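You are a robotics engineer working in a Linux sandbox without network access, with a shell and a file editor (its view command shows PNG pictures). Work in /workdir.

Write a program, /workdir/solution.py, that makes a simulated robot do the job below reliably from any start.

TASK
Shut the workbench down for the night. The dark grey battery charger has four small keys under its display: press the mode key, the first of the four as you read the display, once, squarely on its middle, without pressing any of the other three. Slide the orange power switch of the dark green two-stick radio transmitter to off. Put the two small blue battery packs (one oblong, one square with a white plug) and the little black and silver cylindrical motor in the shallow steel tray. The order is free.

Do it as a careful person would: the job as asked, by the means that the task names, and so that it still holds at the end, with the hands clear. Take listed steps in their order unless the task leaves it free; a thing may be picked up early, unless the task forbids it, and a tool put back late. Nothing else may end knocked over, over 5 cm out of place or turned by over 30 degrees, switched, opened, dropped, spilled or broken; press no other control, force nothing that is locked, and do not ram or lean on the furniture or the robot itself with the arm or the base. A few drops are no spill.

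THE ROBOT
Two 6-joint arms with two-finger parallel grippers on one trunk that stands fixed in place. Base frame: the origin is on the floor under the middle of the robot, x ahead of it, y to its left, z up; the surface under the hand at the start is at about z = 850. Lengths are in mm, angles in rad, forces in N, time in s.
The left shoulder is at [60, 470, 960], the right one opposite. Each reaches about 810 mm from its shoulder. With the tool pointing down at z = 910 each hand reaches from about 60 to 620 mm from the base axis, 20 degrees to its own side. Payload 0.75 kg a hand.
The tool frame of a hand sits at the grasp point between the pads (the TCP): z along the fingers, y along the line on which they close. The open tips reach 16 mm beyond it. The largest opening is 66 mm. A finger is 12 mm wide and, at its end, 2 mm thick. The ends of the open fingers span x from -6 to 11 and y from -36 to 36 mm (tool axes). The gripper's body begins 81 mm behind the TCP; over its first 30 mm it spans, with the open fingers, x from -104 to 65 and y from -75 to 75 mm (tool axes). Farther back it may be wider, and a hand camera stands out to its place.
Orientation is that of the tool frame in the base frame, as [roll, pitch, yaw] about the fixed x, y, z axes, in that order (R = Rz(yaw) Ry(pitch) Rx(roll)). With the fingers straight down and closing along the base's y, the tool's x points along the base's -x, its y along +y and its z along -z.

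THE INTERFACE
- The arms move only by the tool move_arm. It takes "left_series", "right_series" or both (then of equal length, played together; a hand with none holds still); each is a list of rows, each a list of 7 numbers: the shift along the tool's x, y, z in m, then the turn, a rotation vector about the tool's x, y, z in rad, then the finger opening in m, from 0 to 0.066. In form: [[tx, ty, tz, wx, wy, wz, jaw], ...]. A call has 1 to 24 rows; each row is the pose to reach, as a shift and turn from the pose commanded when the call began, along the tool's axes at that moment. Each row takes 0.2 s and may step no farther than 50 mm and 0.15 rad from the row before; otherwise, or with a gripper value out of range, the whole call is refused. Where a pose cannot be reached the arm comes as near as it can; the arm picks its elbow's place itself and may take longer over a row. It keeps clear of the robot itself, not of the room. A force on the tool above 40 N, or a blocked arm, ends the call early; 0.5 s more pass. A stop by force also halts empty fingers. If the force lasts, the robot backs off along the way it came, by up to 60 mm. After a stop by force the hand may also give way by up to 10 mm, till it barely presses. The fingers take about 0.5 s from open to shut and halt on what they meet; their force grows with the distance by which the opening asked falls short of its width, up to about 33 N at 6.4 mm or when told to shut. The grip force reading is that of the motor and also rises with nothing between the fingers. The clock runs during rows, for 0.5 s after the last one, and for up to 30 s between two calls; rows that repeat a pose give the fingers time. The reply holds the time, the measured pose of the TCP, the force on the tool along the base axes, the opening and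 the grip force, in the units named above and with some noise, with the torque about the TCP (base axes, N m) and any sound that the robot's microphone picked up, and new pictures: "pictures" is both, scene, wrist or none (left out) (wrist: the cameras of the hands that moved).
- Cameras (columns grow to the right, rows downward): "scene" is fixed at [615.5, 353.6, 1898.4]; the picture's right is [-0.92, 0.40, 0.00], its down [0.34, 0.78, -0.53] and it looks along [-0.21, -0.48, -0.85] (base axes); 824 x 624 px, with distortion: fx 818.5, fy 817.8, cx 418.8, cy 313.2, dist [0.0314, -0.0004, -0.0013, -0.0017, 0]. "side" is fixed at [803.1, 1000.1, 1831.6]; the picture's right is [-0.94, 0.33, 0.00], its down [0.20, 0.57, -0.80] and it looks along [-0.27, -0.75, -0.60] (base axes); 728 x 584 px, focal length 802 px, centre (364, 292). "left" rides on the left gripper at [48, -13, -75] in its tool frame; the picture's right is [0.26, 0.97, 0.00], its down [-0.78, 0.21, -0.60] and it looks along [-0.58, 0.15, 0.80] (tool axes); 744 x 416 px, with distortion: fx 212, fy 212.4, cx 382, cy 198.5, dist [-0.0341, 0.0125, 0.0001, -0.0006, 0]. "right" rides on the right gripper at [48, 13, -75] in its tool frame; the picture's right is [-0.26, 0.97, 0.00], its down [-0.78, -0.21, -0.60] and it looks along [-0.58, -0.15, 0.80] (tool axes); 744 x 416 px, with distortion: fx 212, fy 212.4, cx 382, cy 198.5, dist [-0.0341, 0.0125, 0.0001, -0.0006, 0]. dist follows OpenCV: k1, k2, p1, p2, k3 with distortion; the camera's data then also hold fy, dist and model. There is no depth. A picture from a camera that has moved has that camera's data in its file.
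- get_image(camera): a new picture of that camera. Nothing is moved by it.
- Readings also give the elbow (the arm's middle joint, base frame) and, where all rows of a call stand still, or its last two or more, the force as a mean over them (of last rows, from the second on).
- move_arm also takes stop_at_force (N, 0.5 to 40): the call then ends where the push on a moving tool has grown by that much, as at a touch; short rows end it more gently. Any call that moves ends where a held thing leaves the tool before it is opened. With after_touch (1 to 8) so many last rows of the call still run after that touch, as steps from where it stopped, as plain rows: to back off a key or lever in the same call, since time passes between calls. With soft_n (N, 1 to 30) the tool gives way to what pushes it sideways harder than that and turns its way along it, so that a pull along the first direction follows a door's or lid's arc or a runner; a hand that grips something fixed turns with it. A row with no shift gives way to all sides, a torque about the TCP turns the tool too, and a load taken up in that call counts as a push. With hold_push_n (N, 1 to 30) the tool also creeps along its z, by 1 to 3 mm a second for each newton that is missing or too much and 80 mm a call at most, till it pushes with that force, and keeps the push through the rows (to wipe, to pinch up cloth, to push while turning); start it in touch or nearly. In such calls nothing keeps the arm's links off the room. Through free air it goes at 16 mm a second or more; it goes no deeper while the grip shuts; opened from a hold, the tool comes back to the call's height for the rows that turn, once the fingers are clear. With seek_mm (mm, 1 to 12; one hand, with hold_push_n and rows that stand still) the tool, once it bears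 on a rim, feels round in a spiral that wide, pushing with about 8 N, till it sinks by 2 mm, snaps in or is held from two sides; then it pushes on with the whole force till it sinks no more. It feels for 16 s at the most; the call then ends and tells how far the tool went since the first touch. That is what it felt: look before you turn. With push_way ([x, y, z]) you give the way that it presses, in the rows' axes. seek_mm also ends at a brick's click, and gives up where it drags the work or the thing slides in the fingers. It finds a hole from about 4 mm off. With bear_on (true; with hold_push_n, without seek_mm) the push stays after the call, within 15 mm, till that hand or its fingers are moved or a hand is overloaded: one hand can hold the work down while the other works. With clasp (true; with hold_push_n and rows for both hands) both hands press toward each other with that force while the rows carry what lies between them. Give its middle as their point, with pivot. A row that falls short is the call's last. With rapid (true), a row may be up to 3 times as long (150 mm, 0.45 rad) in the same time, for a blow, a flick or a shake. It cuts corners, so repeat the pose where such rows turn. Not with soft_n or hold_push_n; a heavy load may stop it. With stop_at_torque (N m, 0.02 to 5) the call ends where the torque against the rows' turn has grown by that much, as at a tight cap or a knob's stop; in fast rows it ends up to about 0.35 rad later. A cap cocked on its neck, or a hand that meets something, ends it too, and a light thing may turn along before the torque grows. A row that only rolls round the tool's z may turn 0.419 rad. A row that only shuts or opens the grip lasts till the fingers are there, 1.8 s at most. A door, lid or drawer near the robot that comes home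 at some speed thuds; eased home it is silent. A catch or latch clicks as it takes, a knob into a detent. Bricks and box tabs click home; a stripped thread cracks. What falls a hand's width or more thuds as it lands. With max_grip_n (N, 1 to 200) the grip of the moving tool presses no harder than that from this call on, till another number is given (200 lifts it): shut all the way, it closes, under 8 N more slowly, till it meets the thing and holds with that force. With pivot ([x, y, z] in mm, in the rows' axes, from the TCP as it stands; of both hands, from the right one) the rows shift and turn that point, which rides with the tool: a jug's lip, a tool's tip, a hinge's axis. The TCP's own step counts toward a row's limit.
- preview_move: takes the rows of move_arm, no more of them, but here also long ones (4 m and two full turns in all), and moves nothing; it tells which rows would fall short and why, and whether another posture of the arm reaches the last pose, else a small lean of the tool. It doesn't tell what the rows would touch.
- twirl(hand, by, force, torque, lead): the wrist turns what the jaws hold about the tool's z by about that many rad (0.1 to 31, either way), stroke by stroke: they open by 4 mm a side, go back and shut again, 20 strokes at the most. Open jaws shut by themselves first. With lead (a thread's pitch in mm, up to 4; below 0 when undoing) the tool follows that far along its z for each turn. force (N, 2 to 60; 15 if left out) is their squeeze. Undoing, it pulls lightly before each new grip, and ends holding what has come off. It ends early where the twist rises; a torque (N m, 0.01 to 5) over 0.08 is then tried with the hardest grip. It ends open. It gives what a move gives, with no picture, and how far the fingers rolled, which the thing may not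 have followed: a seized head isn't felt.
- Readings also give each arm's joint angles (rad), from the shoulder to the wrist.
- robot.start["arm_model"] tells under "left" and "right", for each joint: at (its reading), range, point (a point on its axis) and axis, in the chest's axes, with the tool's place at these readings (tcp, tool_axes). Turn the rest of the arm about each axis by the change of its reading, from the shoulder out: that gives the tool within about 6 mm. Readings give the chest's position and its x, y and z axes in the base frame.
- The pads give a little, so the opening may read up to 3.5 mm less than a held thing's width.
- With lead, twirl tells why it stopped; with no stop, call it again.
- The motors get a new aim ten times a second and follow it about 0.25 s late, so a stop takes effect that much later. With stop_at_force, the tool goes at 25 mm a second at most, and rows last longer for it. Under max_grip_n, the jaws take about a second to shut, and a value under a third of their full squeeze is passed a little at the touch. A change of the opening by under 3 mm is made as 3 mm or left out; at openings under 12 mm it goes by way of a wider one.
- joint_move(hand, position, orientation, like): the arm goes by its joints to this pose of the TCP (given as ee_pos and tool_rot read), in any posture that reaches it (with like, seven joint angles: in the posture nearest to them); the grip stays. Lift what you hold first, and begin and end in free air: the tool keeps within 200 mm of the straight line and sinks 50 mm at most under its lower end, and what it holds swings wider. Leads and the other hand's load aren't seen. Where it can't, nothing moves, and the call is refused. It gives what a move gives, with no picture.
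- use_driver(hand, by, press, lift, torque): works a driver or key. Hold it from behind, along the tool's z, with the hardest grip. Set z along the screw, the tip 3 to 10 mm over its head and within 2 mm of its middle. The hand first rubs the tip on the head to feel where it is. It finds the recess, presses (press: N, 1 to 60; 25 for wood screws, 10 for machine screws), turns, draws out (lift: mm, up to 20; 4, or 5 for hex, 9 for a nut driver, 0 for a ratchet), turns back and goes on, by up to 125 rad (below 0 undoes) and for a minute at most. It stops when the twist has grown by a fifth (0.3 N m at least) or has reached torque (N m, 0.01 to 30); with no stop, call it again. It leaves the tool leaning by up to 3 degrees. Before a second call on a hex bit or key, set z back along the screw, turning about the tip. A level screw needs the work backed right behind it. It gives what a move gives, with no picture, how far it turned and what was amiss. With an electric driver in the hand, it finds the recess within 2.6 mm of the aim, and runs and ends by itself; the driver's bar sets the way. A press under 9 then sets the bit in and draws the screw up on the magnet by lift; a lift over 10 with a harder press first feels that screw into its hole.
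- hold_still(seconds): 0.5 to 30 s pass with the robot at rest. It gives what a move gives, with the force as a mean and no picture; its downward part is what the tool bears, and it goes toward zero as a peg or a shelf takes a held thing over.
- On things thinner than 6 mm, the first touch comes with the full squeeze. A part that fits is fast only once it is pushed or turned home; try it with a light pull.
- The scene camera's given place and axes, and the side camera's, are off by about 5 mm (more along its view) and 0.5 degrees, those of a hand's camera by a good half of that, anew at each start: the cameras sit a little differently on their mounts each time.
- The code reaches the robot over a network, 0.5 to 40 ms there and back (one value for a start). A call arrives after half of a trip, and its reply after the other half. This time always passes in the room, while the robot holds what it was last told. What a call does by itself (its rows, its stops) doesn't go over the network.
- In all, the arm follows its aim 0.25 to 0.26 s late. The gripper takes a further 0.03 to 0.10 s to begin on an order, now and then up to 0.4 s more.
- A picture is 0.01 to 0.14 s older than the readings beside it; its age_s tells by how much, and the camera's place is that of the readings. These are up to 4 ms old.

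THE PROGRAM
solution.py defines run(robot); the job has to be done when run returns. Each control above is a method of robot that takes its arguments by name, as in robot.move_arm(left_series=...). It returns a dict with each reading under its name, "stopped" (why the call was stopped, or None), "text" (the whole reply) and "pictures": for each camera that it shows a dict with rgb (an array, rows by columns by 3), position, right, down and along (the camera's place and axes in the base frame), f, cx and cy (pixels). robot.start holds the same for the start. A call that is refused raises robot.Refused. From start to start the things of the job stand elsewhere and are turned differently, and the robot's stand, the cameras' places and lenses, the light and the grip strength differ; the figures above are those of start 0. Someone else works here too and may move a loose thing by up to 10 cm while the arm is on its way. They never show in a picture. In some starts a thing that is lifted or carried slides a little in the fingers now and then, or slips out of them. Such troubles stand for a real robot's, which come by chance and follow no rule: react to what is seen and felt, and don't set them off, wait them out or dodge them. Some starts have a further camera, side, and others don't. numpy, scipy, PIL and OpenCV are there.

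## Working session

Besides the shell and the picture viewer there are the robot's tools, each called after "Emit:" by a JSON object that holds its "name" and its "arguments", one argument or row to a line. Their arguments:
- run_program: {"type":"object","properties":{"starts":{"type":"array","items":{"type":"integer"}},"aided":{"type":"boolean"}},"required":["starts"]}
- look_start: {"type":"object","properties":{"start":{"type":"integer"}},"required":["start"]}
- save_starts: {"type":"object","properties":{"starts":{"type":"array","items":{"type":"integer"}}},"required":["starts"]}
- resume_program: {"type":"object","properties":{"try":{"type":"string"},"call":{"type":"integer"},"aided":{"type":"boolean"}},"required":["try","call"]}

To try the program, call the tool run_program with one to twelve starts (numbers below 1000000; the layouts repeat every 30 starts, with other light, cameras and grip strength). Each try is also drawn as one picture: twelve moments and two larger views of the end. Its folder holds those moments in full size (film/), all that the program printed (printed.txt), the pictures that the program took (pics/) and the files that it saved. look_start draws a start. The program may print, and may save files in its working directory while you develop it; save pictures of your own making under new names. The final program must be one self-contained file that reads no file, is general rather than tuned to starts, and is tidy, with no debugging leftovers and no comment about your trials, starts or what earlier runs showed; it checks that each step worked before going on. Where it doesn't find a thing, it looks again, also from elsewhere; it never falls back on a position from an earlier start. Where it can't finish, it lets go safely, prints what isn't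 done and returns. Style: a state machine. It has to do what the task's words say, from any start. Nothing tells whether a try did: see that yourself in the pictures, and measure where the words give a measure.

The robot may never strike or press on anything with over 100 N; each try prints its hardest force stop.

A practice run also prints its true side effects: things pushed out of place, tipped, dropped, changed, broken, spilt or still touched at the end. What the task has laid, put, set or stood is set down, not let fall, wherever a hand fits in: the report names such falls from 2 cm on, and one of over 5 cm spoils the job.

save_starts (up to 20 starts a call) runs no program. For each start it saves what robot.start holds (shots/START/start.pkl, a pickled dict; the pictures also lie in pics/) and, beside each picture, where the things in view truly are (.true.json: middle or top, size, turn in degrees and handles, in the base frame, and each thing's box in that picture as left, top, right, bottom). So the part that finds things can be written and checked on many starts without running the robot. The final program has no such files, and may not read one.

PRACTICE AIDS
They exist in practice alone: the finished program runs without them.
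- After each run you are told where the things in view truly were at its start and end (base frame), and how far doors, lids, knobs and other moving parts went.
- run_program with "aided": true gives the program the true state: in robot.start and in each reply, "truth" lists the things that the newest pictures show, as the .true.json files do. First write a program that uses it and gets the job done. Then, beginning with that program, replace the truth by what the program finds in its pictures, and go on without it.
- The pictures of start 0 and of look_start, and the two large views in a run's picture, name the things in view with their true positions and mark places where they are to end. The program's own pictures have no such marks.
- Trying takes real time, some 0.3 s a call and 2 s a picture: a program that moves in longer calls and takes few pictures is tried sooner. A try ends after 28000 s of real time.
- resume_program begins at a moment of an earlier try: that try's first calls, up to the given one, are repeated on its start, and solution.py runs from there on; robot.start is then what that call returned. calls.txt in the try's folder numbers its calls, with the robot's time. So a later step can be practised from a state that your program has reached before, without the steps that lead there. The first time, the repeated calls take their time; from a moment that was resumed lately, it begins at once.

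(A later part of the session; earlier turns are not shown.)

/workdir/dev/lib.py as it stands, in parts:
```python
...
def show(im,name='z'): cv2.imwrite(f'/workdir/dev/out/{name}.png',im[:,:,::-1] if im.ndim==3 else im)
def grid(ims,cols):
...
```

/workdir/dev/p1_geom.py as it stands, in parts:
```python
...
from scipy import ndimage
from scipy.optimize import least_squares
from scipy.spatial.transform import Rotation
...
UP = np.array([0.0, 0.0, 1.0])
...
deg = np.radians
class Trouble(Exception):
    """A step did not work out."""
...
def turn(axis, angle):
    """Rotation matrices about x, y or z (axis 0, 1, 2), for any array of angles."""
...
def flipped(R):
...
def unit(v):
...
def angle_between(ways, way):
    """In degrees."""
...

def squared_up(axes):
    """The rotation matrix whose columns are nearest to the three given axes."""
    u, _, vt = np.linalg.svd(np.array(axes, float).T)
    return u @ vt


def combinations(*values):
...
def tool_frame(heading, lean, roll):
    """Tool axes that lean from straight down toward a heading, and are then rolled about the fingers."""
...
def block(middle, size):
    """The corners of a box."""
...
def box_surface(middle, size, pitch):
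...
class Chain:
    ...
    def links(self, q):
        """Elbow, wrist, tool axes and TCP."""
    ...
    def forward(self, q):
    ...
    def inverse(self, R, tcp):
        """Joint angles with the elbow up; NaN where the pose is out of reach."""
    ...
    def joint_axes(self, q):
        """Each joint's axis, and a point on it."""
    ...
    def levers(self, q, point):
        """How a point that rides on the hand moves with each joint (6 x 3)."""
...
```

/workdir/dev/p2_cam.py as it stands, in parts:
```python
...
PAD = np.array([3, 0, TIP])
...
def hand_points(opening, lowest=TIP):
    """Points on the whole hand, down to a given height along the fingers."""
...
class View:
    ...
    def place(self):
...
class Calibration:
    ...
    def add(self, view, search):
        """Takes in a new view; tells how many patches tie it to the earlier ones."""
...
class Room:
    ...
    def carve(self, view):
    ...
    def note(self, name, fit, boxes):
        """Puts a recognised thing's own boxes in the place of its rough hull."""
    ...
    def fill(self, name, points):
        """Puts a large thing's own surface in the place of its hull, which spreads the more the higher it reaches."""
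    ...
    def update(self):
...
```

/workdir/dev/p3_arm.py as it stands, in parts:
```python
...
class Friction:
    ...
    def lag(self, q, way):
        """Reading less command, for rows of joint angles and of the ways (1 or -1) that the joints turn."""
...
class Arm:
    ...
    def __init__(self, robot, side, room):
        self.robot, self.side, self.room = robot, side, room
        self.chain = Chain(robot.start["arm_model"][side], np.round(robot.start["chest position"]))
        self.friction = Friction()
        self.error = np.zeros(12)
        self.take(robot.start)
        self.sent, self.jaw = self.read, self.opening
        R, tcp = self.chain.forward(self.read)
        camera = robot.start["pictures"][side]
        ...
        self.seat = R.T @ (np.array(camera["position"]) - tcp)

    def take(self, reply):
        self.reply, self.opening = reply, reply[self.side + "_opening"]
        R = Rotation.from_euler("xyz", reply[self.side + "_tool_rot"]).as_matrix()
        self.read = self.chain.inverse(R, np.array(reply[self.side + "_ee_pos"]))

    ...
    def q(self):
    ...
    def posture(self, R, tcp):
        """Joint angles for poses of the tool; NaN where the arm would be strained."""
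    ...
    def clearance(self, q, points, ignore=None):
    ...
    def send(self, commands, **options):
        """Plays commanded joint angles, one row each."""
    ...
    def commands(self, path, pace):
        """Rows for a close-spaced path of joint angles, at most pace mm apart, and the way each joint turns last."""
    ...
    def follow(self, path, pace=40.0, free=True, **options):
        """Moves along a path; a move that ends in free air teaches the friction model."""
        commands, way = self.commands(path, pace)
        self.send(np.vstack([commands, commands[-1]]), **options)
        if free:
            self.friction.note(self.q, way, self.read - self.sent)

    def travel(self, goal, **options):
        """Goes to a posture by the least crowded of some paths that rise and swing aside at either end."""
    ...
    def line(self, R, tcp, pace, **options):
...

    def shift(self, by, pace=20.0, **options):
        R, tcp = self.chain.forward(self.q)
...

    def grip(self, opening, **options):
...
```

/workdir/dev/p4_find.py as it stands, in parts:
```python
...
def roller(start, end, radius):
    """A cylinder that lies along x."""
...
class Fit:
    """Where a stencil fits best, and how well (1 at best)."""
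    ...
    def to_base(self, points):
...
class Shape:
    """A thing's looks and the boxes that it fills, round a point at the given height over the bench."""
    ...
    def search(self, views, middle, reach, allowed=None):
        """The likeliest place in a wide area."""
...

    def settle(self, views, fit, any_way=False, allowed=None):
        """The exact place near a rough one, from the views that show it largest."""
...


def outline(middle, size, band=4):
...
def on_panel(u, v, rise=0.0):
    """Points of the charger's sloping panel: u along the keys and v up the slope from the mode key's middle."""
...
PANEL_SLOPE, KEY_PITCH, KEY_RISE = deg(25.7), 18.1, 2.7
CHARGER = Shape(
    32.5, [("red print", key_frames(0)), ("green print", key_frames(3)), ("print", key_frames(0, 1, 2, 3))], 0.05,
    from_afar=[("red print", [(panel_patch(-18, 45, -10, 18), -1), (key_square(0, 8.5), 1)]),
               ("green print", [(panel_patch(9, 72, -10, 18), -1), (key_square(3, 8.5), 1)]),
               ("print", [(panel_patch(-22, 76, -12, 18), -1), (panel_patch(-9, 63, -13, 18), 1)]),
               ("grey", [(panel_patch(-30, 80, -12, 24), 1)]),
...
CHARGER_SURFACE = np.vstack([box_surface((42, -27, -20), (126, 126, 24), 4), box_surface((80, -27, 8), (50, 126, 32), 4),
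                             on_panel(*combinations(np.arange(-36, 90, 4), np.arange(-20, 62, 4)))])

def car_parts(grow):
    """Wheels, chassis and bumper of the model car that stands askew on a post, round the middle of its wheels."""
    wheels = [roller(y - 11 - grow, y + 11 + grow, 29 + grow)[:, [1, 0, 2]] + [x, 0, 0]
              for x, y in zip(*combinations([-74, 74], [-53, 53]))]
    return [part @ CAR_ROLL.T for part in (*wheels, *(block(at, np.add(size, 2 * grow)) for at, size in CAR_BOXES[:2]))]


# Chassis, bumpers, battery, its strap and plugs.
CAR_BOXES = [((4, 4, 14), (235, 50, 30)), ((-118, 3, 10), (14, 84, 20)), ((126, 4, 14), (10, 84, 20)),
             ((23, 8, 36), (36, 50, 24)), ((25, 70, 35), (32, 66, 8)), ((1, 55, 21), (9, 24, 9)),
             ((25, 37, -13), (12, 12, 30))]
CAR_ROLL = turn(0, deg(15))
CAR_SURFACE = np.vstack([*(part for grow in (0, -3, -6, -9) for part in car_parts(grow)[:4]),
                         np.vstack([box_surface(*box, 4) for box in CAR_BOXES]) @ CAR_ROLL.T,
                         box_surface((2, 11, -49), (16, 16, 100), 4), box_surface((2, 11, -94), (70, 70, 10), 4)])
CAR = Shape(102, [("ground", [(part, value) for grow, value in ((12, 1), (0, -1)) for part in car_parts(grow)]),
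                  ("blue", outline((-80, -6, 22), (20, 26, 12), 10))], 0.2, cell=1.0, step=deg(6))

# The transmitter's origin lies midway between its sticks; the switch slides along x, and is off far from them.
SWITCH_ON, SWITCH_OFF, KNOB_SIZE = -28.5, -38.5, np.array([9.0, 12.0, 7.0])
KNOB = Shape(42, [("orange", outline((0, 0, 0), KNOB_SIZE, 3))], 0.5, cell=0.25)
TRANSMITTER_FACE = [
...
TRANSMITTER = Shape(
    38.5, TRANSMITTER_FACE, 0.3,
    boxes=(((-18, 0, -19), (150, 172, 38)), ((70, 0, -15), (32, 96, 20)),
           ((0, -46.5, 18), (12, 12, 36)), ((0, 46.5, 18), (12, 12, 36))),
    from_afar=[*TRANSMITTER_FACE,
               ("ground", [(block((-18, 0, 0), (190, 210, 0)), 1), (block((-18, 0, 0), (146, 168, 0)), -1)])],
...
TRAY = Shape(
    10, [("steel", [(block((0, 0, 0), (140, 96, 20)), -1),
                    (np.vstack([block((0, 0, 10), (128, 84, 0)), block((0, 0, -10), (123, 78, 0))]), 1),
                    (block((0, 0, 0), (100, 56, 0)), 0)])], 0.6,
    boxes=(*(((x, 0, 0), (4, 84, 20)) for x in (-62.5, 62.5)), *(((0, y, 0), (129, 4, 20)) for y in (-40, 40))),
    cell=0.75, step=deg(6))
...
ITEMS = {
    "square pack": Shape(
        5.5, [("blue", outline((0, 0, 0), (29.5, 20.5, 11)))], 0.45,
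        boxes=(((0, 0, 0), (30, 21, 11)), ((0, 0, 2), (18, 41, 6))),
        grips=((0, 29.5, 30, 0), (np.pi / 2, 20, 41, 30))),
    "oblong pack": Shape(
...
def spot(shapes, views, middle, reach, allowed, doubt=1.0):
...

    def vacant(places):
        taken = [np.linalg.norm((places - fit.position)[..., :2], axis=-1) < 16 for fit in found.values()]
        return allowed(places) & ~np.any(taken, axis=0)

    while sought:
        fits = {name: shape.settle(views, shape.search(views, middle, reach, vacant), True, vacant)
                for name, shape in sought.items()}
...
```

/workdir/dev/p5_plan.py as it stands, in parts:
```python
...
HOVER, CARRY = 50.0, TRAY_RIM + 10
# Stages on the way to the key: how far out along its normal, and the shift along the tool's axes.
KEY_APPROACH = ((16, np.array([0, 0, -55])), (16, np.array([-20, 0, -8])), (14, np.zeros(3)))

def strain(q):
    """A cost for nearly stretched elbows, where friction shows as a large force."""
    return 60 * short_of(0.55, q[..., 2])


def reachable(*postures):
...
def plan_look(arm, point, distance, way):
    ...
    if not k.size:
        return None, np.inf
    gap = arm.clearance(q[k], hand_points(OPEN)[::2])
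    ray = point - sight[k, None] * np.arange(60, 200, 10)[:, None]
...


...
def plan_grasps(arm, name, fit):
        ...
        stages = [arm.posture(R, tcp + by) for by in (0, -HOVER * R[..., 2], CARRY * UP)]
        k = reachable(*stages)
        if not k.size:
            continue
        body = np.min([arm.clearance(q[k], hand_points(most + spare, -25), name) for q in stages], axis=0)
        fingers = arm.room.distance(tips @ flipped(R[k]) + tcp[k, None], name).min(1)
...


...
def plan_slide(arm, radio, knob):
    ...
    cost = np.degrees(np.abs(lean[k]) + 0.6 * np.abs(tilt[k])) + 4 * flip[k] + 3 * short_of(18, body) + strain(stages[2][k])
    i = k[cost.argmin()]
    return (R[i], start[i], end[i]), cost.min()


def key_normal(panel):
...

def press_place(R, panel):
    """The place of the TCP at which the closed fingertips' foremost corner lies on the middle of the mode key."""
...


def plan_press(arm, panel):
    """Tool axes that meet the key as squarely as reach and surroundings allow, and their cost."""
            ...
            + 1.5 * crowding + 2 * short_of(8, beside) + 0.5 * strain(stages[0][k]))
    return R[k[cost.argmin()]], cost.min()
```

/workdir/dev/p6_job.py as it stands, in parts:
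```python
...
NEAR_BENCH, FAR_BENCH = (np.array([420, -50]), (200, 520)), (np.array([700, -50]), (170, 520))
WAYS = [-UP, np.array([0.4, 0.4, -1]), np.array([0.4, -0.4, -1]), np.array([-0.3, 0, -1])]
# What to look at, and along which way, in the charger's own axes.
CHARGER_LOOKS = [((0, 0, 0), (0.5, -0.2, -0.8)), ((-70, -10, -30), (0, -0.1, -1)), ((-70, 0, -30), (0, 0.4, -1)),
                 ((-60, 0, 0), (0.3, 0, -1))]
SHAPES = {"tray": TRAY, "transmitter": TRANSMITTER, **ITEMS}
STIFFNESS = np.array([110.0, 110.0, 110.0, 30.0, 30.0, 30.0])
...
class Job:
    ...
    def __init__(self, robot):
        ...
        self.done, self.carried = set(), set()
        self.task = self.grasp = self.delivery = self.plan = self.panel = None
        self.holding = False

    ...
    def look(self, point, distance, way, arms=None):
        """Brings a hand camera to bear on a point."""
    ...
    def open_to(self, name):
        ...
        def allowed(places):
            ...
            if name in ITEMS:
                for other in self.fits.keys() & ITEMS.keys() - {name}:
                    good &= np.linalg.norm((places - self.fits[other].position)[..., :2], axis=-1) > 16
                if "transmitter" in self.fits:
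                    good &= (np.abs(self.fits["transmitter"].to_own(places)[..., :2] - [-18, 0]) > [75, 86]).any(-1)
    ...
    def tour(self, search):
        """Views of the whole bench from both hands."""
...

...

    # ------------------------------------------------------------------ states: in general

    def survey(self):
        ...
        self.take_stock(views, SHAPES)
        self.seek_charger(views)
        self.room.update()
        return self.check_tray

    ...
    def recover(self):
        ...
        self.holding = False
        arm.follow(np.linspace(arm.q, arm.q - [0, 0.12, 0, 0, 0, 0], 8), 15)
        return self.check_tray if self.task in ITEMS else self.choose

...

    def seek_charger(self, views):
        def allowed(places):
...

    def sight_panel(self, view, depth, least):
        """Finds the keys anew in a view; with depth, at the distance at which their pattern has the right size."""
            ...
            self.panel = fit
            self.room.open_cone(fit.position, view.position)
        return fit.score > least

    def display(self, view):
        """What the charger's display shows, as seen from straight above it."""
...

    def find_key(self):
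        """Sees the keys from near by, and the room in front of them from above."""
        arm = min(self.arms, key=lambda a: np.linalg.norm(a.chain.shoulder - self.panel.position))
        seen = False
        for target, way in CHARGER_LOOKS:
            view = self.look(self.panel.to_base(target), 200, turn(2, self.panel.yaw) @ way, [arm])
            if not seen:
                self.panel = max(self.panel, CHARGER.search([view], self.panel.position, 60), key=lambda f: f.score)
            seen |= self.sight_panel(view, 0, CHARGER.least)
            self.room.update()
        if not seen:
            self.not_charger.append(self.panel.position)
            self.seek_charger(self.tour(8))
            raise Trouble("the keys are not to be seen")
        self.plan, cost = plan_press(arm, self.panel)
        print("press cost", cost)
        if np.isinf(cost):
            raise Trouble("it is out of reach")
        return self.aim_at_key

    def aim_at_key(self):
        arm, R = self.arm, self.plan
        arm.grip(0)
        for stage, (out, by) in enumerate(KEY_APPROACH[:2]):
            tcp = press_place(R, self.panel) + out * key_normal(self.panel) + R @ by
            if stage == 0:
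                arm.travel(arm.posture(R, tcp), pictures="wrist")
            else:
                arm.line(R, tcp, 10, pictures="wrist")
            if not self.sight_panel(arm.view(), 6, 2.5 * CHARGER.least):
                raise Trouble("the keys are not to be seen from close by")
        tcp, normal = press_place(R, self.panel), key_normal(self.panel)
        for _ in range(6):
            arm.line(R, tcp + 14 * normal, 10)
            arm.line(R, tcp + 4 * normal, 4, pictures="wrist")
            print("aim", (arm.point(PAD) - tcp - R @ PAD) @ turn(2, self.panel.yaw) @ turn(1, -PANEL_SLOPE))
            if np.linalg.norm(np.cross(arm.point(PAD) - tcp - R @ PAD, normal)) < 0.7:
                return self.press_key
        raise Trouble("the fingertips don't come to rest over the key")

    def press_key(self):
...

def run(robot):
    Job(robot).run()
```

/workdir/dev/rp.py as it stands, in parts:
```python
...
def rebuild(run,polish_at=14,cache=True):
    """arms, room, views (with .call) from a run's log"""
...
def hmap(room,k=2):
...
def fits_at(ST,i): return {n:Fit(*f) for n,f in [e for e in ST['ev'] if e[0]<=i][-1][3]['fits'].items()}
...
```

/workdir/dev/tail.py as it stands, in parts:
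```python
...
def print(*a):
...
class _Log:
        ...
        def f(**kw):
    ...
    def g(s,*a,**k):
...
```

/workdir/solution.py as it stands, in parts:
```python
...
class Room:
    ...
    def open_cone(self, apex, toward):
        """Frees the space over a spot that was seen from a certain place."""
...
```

```bash
cd /workdir/dev; python - <<'E'
def sub(f,a,b,n=1):
    s=open(f).read(); assert s.count(a)>=1,(f,a); open(f,'w').write(s.replace(a,b) if n==0 else s.replace(a,b,n))
def between(f,a,b,new):
    s=open(f).read(); i=s.index(a); j=s.index(b,i); open(f,'w').write(s[:i]+new+s[j:])
between('p4_find.py','def car_parts','# The transmitter\'s origin','''def car_parts(grow):
    """The model car's wheels, chassis and front bumper, each made larger all round."""
    wheel = roller(-11 - grow, 11 + grow, 29 + grow)[:, [1, 0, 2]]
    parts = [*(wheel + hub for hub in CAR_HUBS), *(block(at, np.add(size, 2 * grow)) for at, size in CAR_BOXES[:2])]
    return [part @ CAR_ROLL.T for part in parts]


# The car stands askew on a post. Its boxes are the chassis, the bumpers, the battery, and its strap and plugs.
CAR_ROLL, CAR_HUBS = turn(0, deg(15)), np.stack(combinations([-74, 74], [-53, 53], [0]), 1)
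CAR_BOXES = [((4, 4, 14), (235, 50, 30)), ((-118, 3, 10), (14, 84, 20)), ((126, 4, 14), (10, 84, 20)),
             ((23, 8, 36), (36, 50, 24)), ((25, 70, 35), (30, 64, 6)), ((1, 55, 21), (8, 22, 8)),
             ((25, 37, -13), (12, 12, 30))]
CAR = Shape(102, [("ground", [(part, value) for grow, value in ((12, 1), (0, -1)) for part in car_parts(grow)]),
                  ("blue", outline((-80, -6, 22), (20, 26, 12), 10))], 0.2, cell=1.0, step=deg(6))
WHEEL = np.array([(x, y, z) for x, y, z in zip(*combinations(range(-28, 29, 4), range(-9, 10, 3), range(-28, 29, 4)))
                  if np.hypot(x, z) < 28.5])
CAR_SURFACE = np.vstack([np.vstack([*(WHEEL + hub for hub in CAR_HUBS), *(box_surface(*box, 4) for box in CAR_BOXES)])
                         @ CAR_ROLL.T, box_surface((2, 11, -49), (16, 16, 100), 4),
                         box_surface((2, 11, -94), (70, 70, 10), 4)])

''')
E
cat > o4.py <<'E'
from rp import *
import model
from scipy.spatial import cKDTree
ims=[]
for run in sys.argv[1:]:
    arms,room,V,TT,log,ST=rebuild(run); S=V[:14]; K=np.array(TT['charger mode key']['centre']); A=arms['right']
    f0=CAR.search(S,*(np.array([700, -50]), (170, 520))); f=CAR.settle(S,f0)
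    for v in S: room.carve(v)
    for n,x in fits_at(ST,20).items(): room.note(n,x,{"tray": TRAY, "transmitter": TRANSMITTER, **ITEMS}[n].boxes)
    room.fill('car',f.to_base(CAR_SURFACE)); off=f.position-K-[-104,-119,69]; panel=Fit(K+off-[0,0,0.5],deg(8),1); room.fill('charger',panel.to_base(CHARGER_SURFACE)); room.update()
    t=time.time(); R,c=plan_press(A,panel); tree=cKDTree(np.vstack(model.CAR)+K+off); n=key_normal(panel); g=[]
    for out,by in ((0,np.zeros(3)),*KEY_APPROACH):
        tcp=press_place(R,panel)+out*n+R@by; q=A.posture(R,tcp); el,w,_,_=A.chain.links(q); H=hand_points(0,-40)@R.T+tcp; F=np.linspace(el,w,30)
        g.append('%.0f/%.0f(%.0f)'%(tree.query(H)[0].min(),tree.query(F)[0].min()-26,A.clearance(q,hand_points(0,-40))))
    print(run,f0,'|',off[:2],'%.1f %.2f'%(np.degrees(f.yaw),f.score),'cost %.0f off %.0f los %.0f'%(c,angle_between(R[:,2],-n),angle_between(R@(PAD-A.seat),-n)),*g,'%.1fs'%(time.time()-t))
    ims.append(hmap(room,2))
show(grid(ims,3))
E
python o4.py 011_start18 011_start2 011_start21 009_start19 009_start25 008_start0
```

```text
011_start18 [ 721.  -420.5  952. ] 6 0.23 | [5.  6.5] 0.8 0.43 cost 84 off 40 los 35 17/51(8) 10/83(11) 22/73(17) 14/55(12) 0.5s
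011_start2 [ 677.5 -378.5  952. ] 354 0.21 | [10.5 -0.5] 358.4 0.38 cost 62 off 34 los 7 18/65(9) 17/112(14) 19/79(14) 10/72(11) 2.0s
011_start21 [ 737.5 -518.   952. ] 96 0.27 | [  64.5 -176. ] 90.8 0.13 cost 236 off 37 los 23 16/68(-11) 11/99(-12) 26/86(-12) 10/72(-12) 0.5s
009_start19 [ 674.5 -477.5  952. ] 0 0.23 | [5.5 1.5] 0.8 0.44 cost 49 off 33 los 6 23/84(17) 28/127(26) 24/98(19) 15/88(12) 3.1s
009_start25 [ 737.5 -510.5  952. ] 84 0.25 | [  64.5 -174.5] 80.4 0.22 cost 239 off 37 los 23 16/68(-12) 11/99(-7) 26/86(-12) 10/72(-12) 0.6s
008_start0 [ 731.5 -518.   952. ] 84 0.25 | [  58.5 -182. ] 81.2 0.24 cost 233 off 33 los 16 17/70(-12) 9/103(-12) 20/86(-12) 7/74(-12) 0.8s
```

View /workdir/dev/out/z.png

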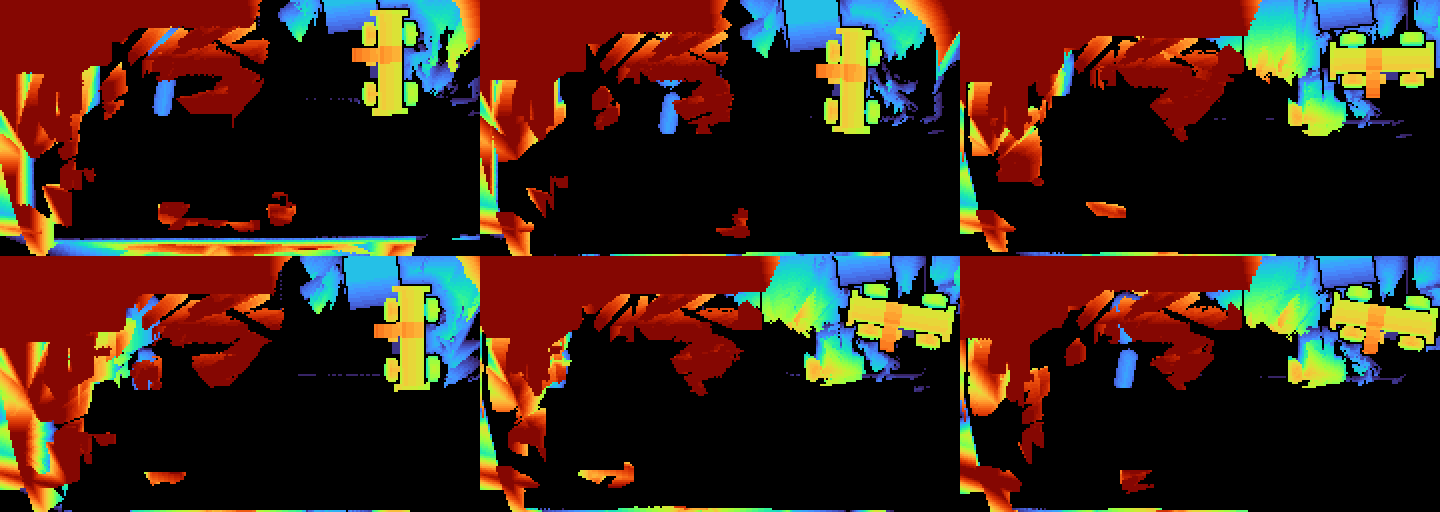

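```bash
cd /workdir/dev; python - <<'E'
def between(f,a,b,new):
    s=open(f).read(); i=s.index(a); j=s.index(b,i); open(f,'w').write(s[:i]+new+s[j:])
between('p4_find.py','CAR = Shape','WHEEL =','''CAR_OUTLINE = "ground", [(part, value) for grow, value in ((12, 1), (0, -1)) for part in car_parts(grow)]
CAR = Shape(102, [CAR_OUTLINE, ("blue", outline((-80, -6, 22), (20, 26, 12), 10))], 0.25, from_afar=[CAR_OUTLINE],
            cell=1.0, step=deg(6))
''')
E
sed -i 's/f=CAR.settle(S,f0)/f=CAR.settle(S,f0,True)/; s/A.clearance(q,hand_points(0,-40))))/A.clearance(q,hand_points(0,-40)))+str(np.vstack([hand_points(0,-40),np.zeros((21,3))])[A.gaps(q,hand_points(0,-40)).argmin()].round()))/' o4.py
python o4.py 011_start18 011_start2 011_start21 009_start19 009_start25 008_start0
```

```text
011_start18 [ 712.  -426.5  952. ] 180 0.28 | [5.  6.5] 0.8 0.43 cost 84 off 40 los 35 17/51(8)[-19.  75. -73.] 10/83(11)[ 64.  23. -92.] 22/73(17)[-19.  75. -73.] 14/55(12)[ 64. -23. -92.] 0.5s
011_start2 [ 658.  -381.5  952. ] 180 0.32 | [10.  -2.5] 357.2 0.38 cost 62 off 34 los 7 18/65(10)[  0. -75. -73.] 17/112(12)[-19.  75. -73.] 19/79(14)[-19.  75. -99.] 10/72(10)[ 19.  75. -99.] 2.1sTraceback (most recent call last):
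  File "/workdir/dev/o4.py", line 13, in <module>
    tcp=press_place(R,panel)+out*n+R@by; q=A.posture(R,tcp); el,w,_,_=A.chain.links(q); H=hand_points(0,-40)@R.T+tcp; F=np.linspace(el,w,30)
        ~~~~~~~~~~~^^^^^^^^^
  File "/workdir/dev/p5_plan.py", line 170, in press_place
    slope = flipped(R) @ key_normal(panel)
            ~~~~~~~^^^
  File "/workdir/dev/p1_geom.py", line 40, in flipped
    return np.swapaxes(R, -1, -2)
           ~~~~~~~~~~~^^^^^^^^^^^
    return _wrapfunc(a, 'swapaxes', axis1, axis2)
    return _wrapit(obj, method, *args, **kwds)
    result = getattr(arr, method)(*args, **kwds)
numpy.exceptions.AxisError: axis1: axis -1 is out of bounds for array of dimension 0
```

```bash
cd /workdir/dev; ls ../runs/011_start2/film ../runs/011_start18/film ../runs/011_start21/film; sed -i 's/^    t=time.time(); R,c=plan_press(A,panel);/    if abs(off).max()>20: print(run,f0,f); continue\n    t=time.time(); R,c=plan_press(A,panel);/' o4.py; python o4.py 011_start21 009_start19 009_start25 008_start0
```

```text
../runs/011_start18/film:
00_0s.png
01_12s.png
02_35s.png
03_50s.png
04_64s.png
05_106s.png
06_121s.png
07_145s.png
08_168s.png
09_188s.png
10_224s.png
11_245s.png

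../runs/011_start2/film:
00_0s.png
01_12s.png
02_20s.png
03_35s.png
04_50s.png
05_55s.png
06_94s.png
07_100s.png
08_117s.png
09_131s.png
10_139s.png
11_154s.png

../runs/011_start21/film:
00_0s.png
01_11s.png
02_28s.png
03_41s.png
04_54s.png
05_93s.png
06_99s.png
07_113s.png
08_131s.png
09_150s.png
10_167s.png
11_180s.png
011_start21 [619. 451. 952.] 180 0.29 [631. 469. 952.] 44 0.11
009_start19 [ 661. -479.  952.] 180 0.29 | [7. 1.] 0.0 0.34 cost 50 off 33 los 6 23/84(10)[  0. -75. -73.] 28/127(26)[-19.  75. -73.] 24/98(20)[-104.   22.  -99.] 15/88(12)[ 33.  55. -99.] 3.1s
009_start25 [616.  452.5 952. ] 180 0.28 [634.  434.5 952. ] 46 0.14
008_start0 [614.5 448.  952. ] 180 0.29 [632.5 456.  952. ] 359 0.15
```

```bash
cd /workdir/dev; cat > o5.py <<'E'
from rp import *
FAR=(np.array([700, -50]), (170, 520))
for run in sys.argv[1:]:
    arms,room,V,TT,log,ST=rebuild(run); S=V[:14]; K=np.array(TT['charger mode key']['centre']); out=[]
    for shape,T in ((CHARGER,K),(CAR,K+[-104,-119,69])):
        tried=[]
        for i in range(3):
            f=shape.search(S,*FAR,lambda p:~np.any([np.linalg.norm((p-t)[...,:2],axis=-1)<50 for t in tried],axis=0)); tried.append(f.position); g=shape.settle(S,f,shape is CAR)
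            out.append('%s%.0f° %.3f>%.2f'%('*%.0f '%np.linalg.norm(f.position-T) if np.linalg.norm(f.position-T)<30 else f.position[:2].round(),np.degrees(f.yaw),f.score,g.score))
        out.append('\n     ')
    print(run,*out[:-1])
E
python o5.py 011_start18 011_start2 011_start21 009_start19 009_start25 008_start0 009_start21 2>&1 | cut -c1-200
```

```text
011_start18 *10 6° 0.149>0.07 [ 672. -416.]18° 0.102>0.03 [547.  96.]210° 0.100>0.01 
      *8 180° 0.284>0.43 [658. 390.]354° 0.233>0.22 [ 625. -467.]96° 0.215>0.12
011_start2 *4 6° 0.139>0.04 [ 634. -407.]0° 0.085>0.02 [ 620. -353.]30° 0.084>0.01 
      *4 180° 0.321>0.38 [618. 424.]180° 0.248>0.15 [ 582. -440.]264° 0.246>0.16
011_start21 [556. 170.]138° 0.150>0.01 [556. 282.]252° 0.134>0.01 *8 0° 0.119>0.03 
      [619. 451.]180° 0.291>0.11 *5 0° 0.257>0.44 [ 576. -395.]264° 0.210>0.16
009_start19 *3 6° 0.206>0.06 [ 788. -242.]12° 0.079>0.02 [ 630. -467.]342° 0.073>0.02 
      *6 180° 0.293>0.34 [ 578. -522.]282° 0.248>0.20 [ 727. -424.]78° 0.206>0.13
009_start25 *2 6° 0.129>0.04 [ 637. -332.]0° 0.080>0.01 [ 703. -302.]282° 0.070>0.02 
      [616. 452.]180° 0.275>0.14 *3 180° 0.254>0.47 [ 583. -390.]264° 0.205>0.16
008_start0 *8 0° 0.120>0.04 [ 626. -338.]0° 0.084>0.01 [ 694. -308.]288° 0.073>0.02 
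      [614. 448.]180° 0.294>0.15 *8 180° 0.259>0.47 [ 574. -396.]264° 0.203>0.17
009_start21 [556. 170.]138° 0.152>0.02 [558. 283.]252° 0.136>0.01 *8 0° 0.113>0.03 
      [619. 452.]180° 0.293>0.11 *7 180° 0.263>0.44 [ 576. -395.]264° 0.204>0.16
```

```bash
cd /workdir/dev; python - <<'E'
from lib import *
ims=[]
for f in ['011_start2/film/08_117s.png','011_start21/film/08_131s.png','011_start18/film/07_145s.png','011_start18/film/11_245s.png']:
    im=cv2.imread('/workdir/runs/'+f)[:,:,::-1]; print(im.shape); ims.append(cv2.resize((255*(im[190:490,60:400]/255.)**0.6).astype('u1'),None,fx=1.8,fy=1.8,interpolation=cv2.INTER_CUBIC))
show(grid(ims,2))
E
```

```text
(400, 640, 3)
(400, 640, 3)
(400, 640, 3)
(400, 640, 3)
```

View /workdir/dev/out/z.png

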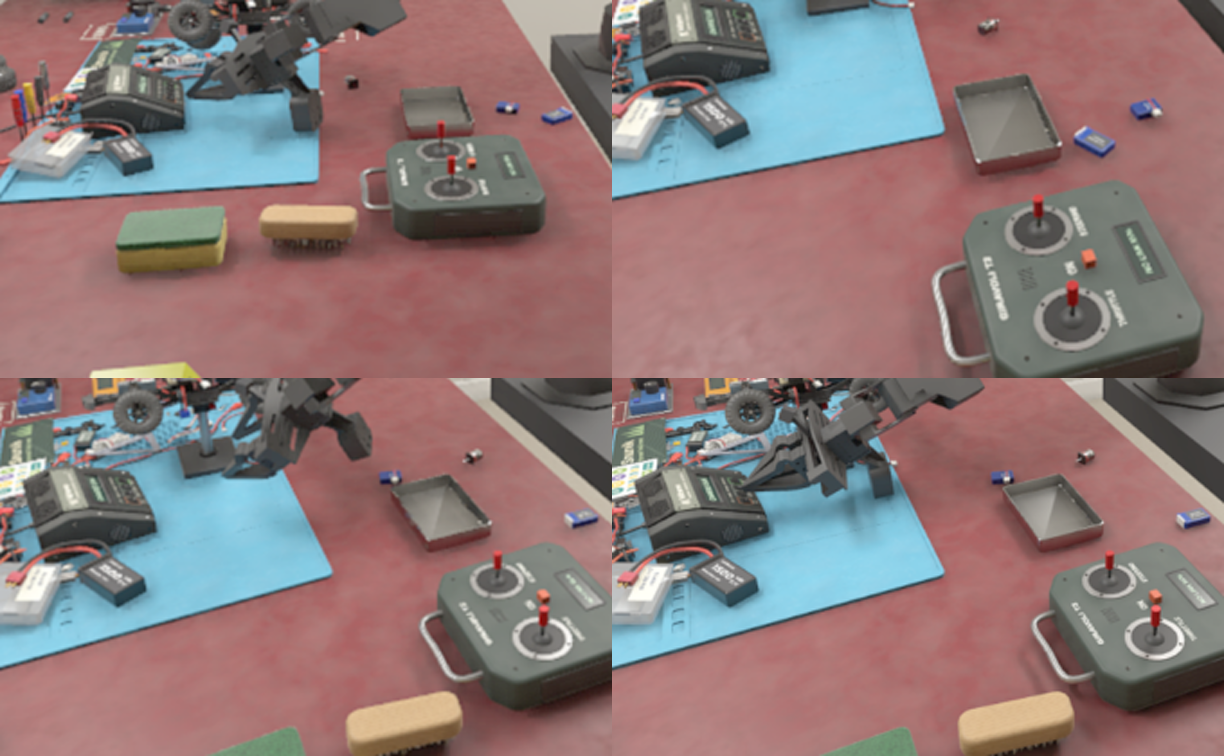

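```bash
cd /workdir/dev; python - <<'E'
def sub(f,a,b,n=1):
    s=open(f).read(); assert s.count(a)>=1,(f,a); open(f,'w').write(s.replace(a,b) if n==0 else s.replace(a,b,n))
def between(f,a,b,new):
    s=open(f).read(); i=s.index(a); j=s.index(b,i); open(f,'w').write(s[:i]+new+s[j:])
sub('p1_geom.py','import least_squares','import least_squares, lsq_linear')
sub('p1_geom.py','''def squared_up''','''def away_from(places, others, distance):
    """Which places are farther than a distance from all the others, as seen from above."""
    return np.all([np.ones(places.shape[:-1]), *(np.linalg.norm((places - other)[..., :2], axis=-1) > distance
                                                 for other in others)], axis=0)


def squared_up''')
sub('p4_find.py','''    def settle(self''','''    def pick(self, views, middle, reach, avoided=()):
        """The best of the four likeliest places in a wide area."""
        rough = []
        for _ in range(4):
            tried = [fit.position for fit in rough]
            rough.append(self.search(views, middle, reach, lambda at: away_from(at, [*avoided, *tried], 50)))
        return max((self.settle(views, fit, True) for fit in rough), key=lambda fit: fit.score)

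    def settle(self''')
between('p4_find.py','        taken = [np.linalg','\n    while sought','''        return allowed(places) & away_from(places, [fit.position for fit in found.values()], 16)
''')
# arm
sub('p3_arm.py','''        self.error = np.zeros(12)
''','''        self.error, self.way, self.clicks = np.zeros(12), np.zeros(6), 0
''')
sub('p3_arm.py','''        R = Rotation.from_euler("xyz", reply''','''        self.clicks += str(reply.get("heard")).count("click")
        R = Rotation.from_euler("xyz", reply''')
sub('p3_arm.py','''        self.send(np.vstack([commands, commands[-1]]), **options)
''','''        self.way = np.where(way == 0, self.way, way)
        self.send(np.vstack([commands, commands[-1]]), **options)
''')
sub('p3_arm.py','''    def shift(self''','''    def nudge(self, R, on_tool, place, extra=0.0):
        """A small step of a point of the tool to a place. It is exact, since none of the large joints turns back."""
        point, large = self.point(on_tool), np.arange(6) < 3
        twist = Rotation.from_matrix(R @ self.chain.forward(self.q)[0].T).as_rotvec()
        step = lsq_linear(np.c_[self.chain.levers(self.q, point), 20 * self.chain.joint_axes(self.q)[0]].T,
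                          np.r_[place - point, 20 * twist], method="bvls",
                          bounds=(np.where(large & (self.way > 0), 0, -1), np.where(large & (self.way < 0), 0, 1))).x
        way = np.where(np.abs(step) > 0.0015, np.sign(step), self.way)
        slack = np.subtract(*self.friction.lag(np.tile(self.q, (2, 1)), np.array([self.way, way])))
        self.way = way
        self.send(np.tile(self.sent + step + 0.8 * slack + extra, (2, 1)))

    def draw_back(self, distance):
        """Takes the hand away from what it was at: along the fingers, upward or in between, as there is room."""
        R, tcp = self.chain.forward(self.q)
        goals = self.chain.inverse(R, tcp + distance * unit(np.linspace(-R[:, 2], UP, 5)))
        paths = [np.linspace(self.q, goal, 12)[1:] for goal in (*goals, self.q - [0, distance / 600, 0, 0, 0, 0])
                 if not np.isnan(goal).any()]
        self.follow(min(paths, key=lambda path: self.crowding(path, hand_points(self.opening)).sum()), 12)

    def shift(self''')
# plan
between('p5_plan.py','# Stages on the way','\n\ndef strain','''# Stages on the way to the key: how far back along the fingers, and how far out along the key's normal.
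KEY_SIGHTS, KEY_CREEP = ((55, 4), (26, 4)), ((15, 4), (7, 4), (2, 3.5), (0, 2.5), (0, 1.6))
''')
between('p5_plan.py','def press_place','    k = reachable(*stages)\n    if not k.size:\n        return None, np.inf\n    crowding','''def press_corner(R, panel):
    """The point of the closed fingertips that meets the key first."""
    return PAD - np.clip(8 * flipped(R) @ key_normal(panel), -1, 1) * [4.5, 1, 0]


def press_place(R, panel, back=0.0, out=0.0):
    """The place of the TCP at a stage on the way to the middle of the mode key."""
    corner = np.einsum("...ij,...j->...i", R, press_corner(R, panel) + [0, 0, back])
    return panel.to_base(on_panel(0, 0, KEY_RISE + out)) - corner


def plan_press(arm, panel):
    """Tool axes that meet the key as squarely as reach and surroundings allow; None if there are none."""
    normal = key_normal(panel)
    R = tool_frame(*combinations(panel.yaw + deg(np.arange(-60, 61, 3)), deg(np.arange(20, 69, 2)),
                                 deg(np.arange(-180, 180, 10))))
    R = R[np.abs(R[..., 0] @ normal) > 0.15]
    tcp = press_place(R, panel)
    stages = [arm.posture(R, press_place(R, panel, *stage)) for stage in ((0, 0), (0, 9), *KEY_SIGHTS)]
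''')
sub('p5_plan.py','''        return None, np.inf
    crowding = np.max(''','''        return None
    crowding = np.max(''')
sub('p5_plan.py','''    return R[k[cost.argmin()]], cost.min()''','''    i = k[cost.argmin()]
    return R[i] if min(arm.clearance(q[i], hand_points(0, -40)) for q in stages) > 4 else None''')
# job
between('p6_job.py',"# What to look at",'SHAPES =','')
sub('p6_job.py','''                for other in self.fits.keys() & ITEMS.keys() - {name}:
                    good &= np.linalg.norm((places - self.fits[other].position)[..., :2], axis=-1) > 16
''','''                good &= away_from(places, [self.fits[n].position for n in ITEMS if n != name and n in self.fits], 16)
''')
sub('p6_job.py','''        self.seek_charger(views)
        self.room.update()
''','''        self.panel = CHARGER.pick(views, *FAR_BENCH)
        self.car = CAR.pick(views, *FAR_BENCH)
        self.place_car()
''')
sub('p6_job.py','self.plan = self.panel = None','self.plan = self.panel = self.car = None')
sub('p6_job.py','''        arm.follow(np.linspace(arm.q, arm.q - [0, 0.12, 0, 0, 0, 0], 8), 15)
''','''        arm.draw_back(55)
''')
sub('p6_job.py','''    # ------------------------------------------------------------------ states: in general''','''    def place_car(self):
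        """The model car is tall and open, so that its hull is too rough to pass close by; its own shape is not."""
        self.car = CAR.settle(self.calibration.views, self.car)
        print("car", self.car)
        if self.car.score > CAR.least:
            self.room.fill("car", self.car.to_base(CAR_SURFACE))
        self.room.update()

    # ------------------------------------------------------------------ states: in general''')
between('p6_job.py','    def seek_charger','    def sight_panel','')
sub('p6_job.py','''            self.room.open_cone(fit.position, view.position)
''','')
between('p6_job.py','    def find_key','\n\ndef run(robot)','''    def find_key(self):
        arm = min(self.arms, key=lambda a: np.linalg.norm(a.chain.shoulder - self.panel.position))
        for way in WAYS[:3]:
            view = self.look(self.panel.position, 200, way - 2 * key_normal(self.panel), [arm])
            if self.sight_panel(view, 0, CHARGER.least):
                break
        else:
            self.not_charger.append(self.panel.position)
            self.panel = CHARGER.pick(self.tour(8), *FAR_BENCH, self.not_charger[1:])
            raise Trouble("the keys are not to be seen")
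        self.room.fill("charger", self.panel.to_base(CHARGER_SURFACE))
        self.place_car()
        self.plan = plan_press(arm, self.panel)
        if self.plan is None:
            raise Trouble("there is no clear way to it")
        return self.aim_at_key

    def aim_at_key(self):
        arm, R = self.arm, self.plan
        arm.grip(0)
        for stage in KEY_SIGHTS:
            tcp = press_place(R, self.panel, *stage)
            if stage == KEY_SIGHTS[0]:
                arm.travel(arm.posture(R, tcp), pictures="wrist")
            else:
                arm.line(R, tcp, 8, pictures="wrist")
            if not self.sight_panel(arm.view(), 6, 2.5 * CHARGER.least):
                raise Trouble("the keys are not to be seen from close by")
        return self.press_key

    def press_key(self):
        """Creeps onto the key's middle, pushes a little harder with each step till it clicks, and lifts off."""
        arm, R, panel = self.arm, self.plan, self.panel
        corner, normal = press_corner(R, panel), key_normal(panel)
        middle = panel.to_base(on_panel(0, 0, KEY_RISE))
        before, arm.clicks = self.display(arm.view()), 0
        for back, out in KEY_CREEP:
            if not arm.clicks:
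                arm.nudge(R, corner, middle + out * normal - back * R[:, 2])
                print("creep", (arm.point(corner) - (middle + out * normal - back * R[:, 2])) @ turn(2, panel.yaw) @ turn(1, -PANEL_SLOPE))
        newton = arm.chain.levers(arm.q, middle) @ -normal / 1000 / STIFFNESS
        last = np.inf
        for _ in range(20):
            offset = arm.point(corner) - middle
            out = offset @ normal
            if arm.clicks or out < -5 or np.linalg.norm(offset - out * normal) > 2.5:
                break
            arm.nudge(R, corner, middle + (out - 0.7) * normal, 0.3 * newton * (last - out < 0.3))
            last = out
            print("press", (arm.point(corner) - middle) @ turn(2, panel.yaw) @ turn(1, -PANEL_SLOPE))
        if arm.clicks:
            self.done.add("key")
        arm.lift(0.012)
        print("lift", (arm.point(corner) - middle) @ turn(2, panel.yaw) @ turn(1, -PANEL_SLOPE))
        arm.line(R, press_place(R, panel, *KEY_SIGHTS[1]), 8, pictures="wrist")
        alike = cv2.matchTemplate(self.display(arm.view()), before[4:-4, 4:-4], cv2.TM_CCOEFF_NORMED).max()
        print("alike", alike)
        if arm.clicks or alike < 0.5:
            self.done.add("key")
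        arm.line(R, press_place(R, panel, *KEY_SIGHTS[0]), 10)
        if "key" not in self.done:
            raise Trouble("it neither clicked nor changed the display")
        return self.choose
''')
sub('p3_arm.py','''    def draw_back''','''    def lift(self, angle):
        """Raises the hand by the shoulder alone, so that it can't dip while other joints turn back."""
        self.way[1] = -1
        command = self.sent.copy()
        command[1] = self.read[1] - angle - self.friction.lag(self.q[None], self.way[None])[0, 1]
        self.send(np.tile(command, (2, 1)))

    def draw_back''')
E
sed -i "s/f0=CAR.search(S.*/f0=f=CAR.pick(S,np.array([700, -50]), (170, 520))/; s/R,c=plan_press(A,panel)/R=plan_press(A,panel); c=0/; s/for out,by in ((0,np.zeros(3)),\*KEY_APPROACH)/for stage in ((0,0),(0,9),*KEY_SIGHTS)/; s/tcp=press_place(R,panel)+out\*n+R@by/tcp=press_place(R,panel,*stage)/" o4.py; python o4.py 011_start18 011_start2 011_start21 009_start19 009_start25 008_start0
```

```text
Traceback (most recent call last):
  File "/workdir/dev/o4.py", line 14, in <module>
    tcp=press_place(R,panel,*stage); q=A.posture(R,tcp); el,w,_,_=A.chain.links(q); H=hand_points(0,-40)@R.T+tcp; F=np.linspace(el,w,30)
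  File "/workdir/dev/p5_plan.py", line 175, in press_place
    corner = np.einsum("...ij,...j->...i", R, press_corner(R, panel) + [0, 0, back])
                                              ~~~~~~~~~~~~^^^^^^^^^^
  File "/workdir/dev/p5_plan.py", line 170, in press_corner
    return PAD - np.clip(8 * flipped(R) @ key_normal(panel), -1, 1) * [4.5, 1, 0]
                             ~~~~~~~^^^
  File "/workdir/dev/p1_geom.py", line 40, in flipped
    return np.swapaxes(R, -1, -2)
           ~~~~~~~~~~~^^^^^^^^^^^
numpy.exceptions.AxisError: axis1: axis -1 is out of bounds for array of dimension 0
```

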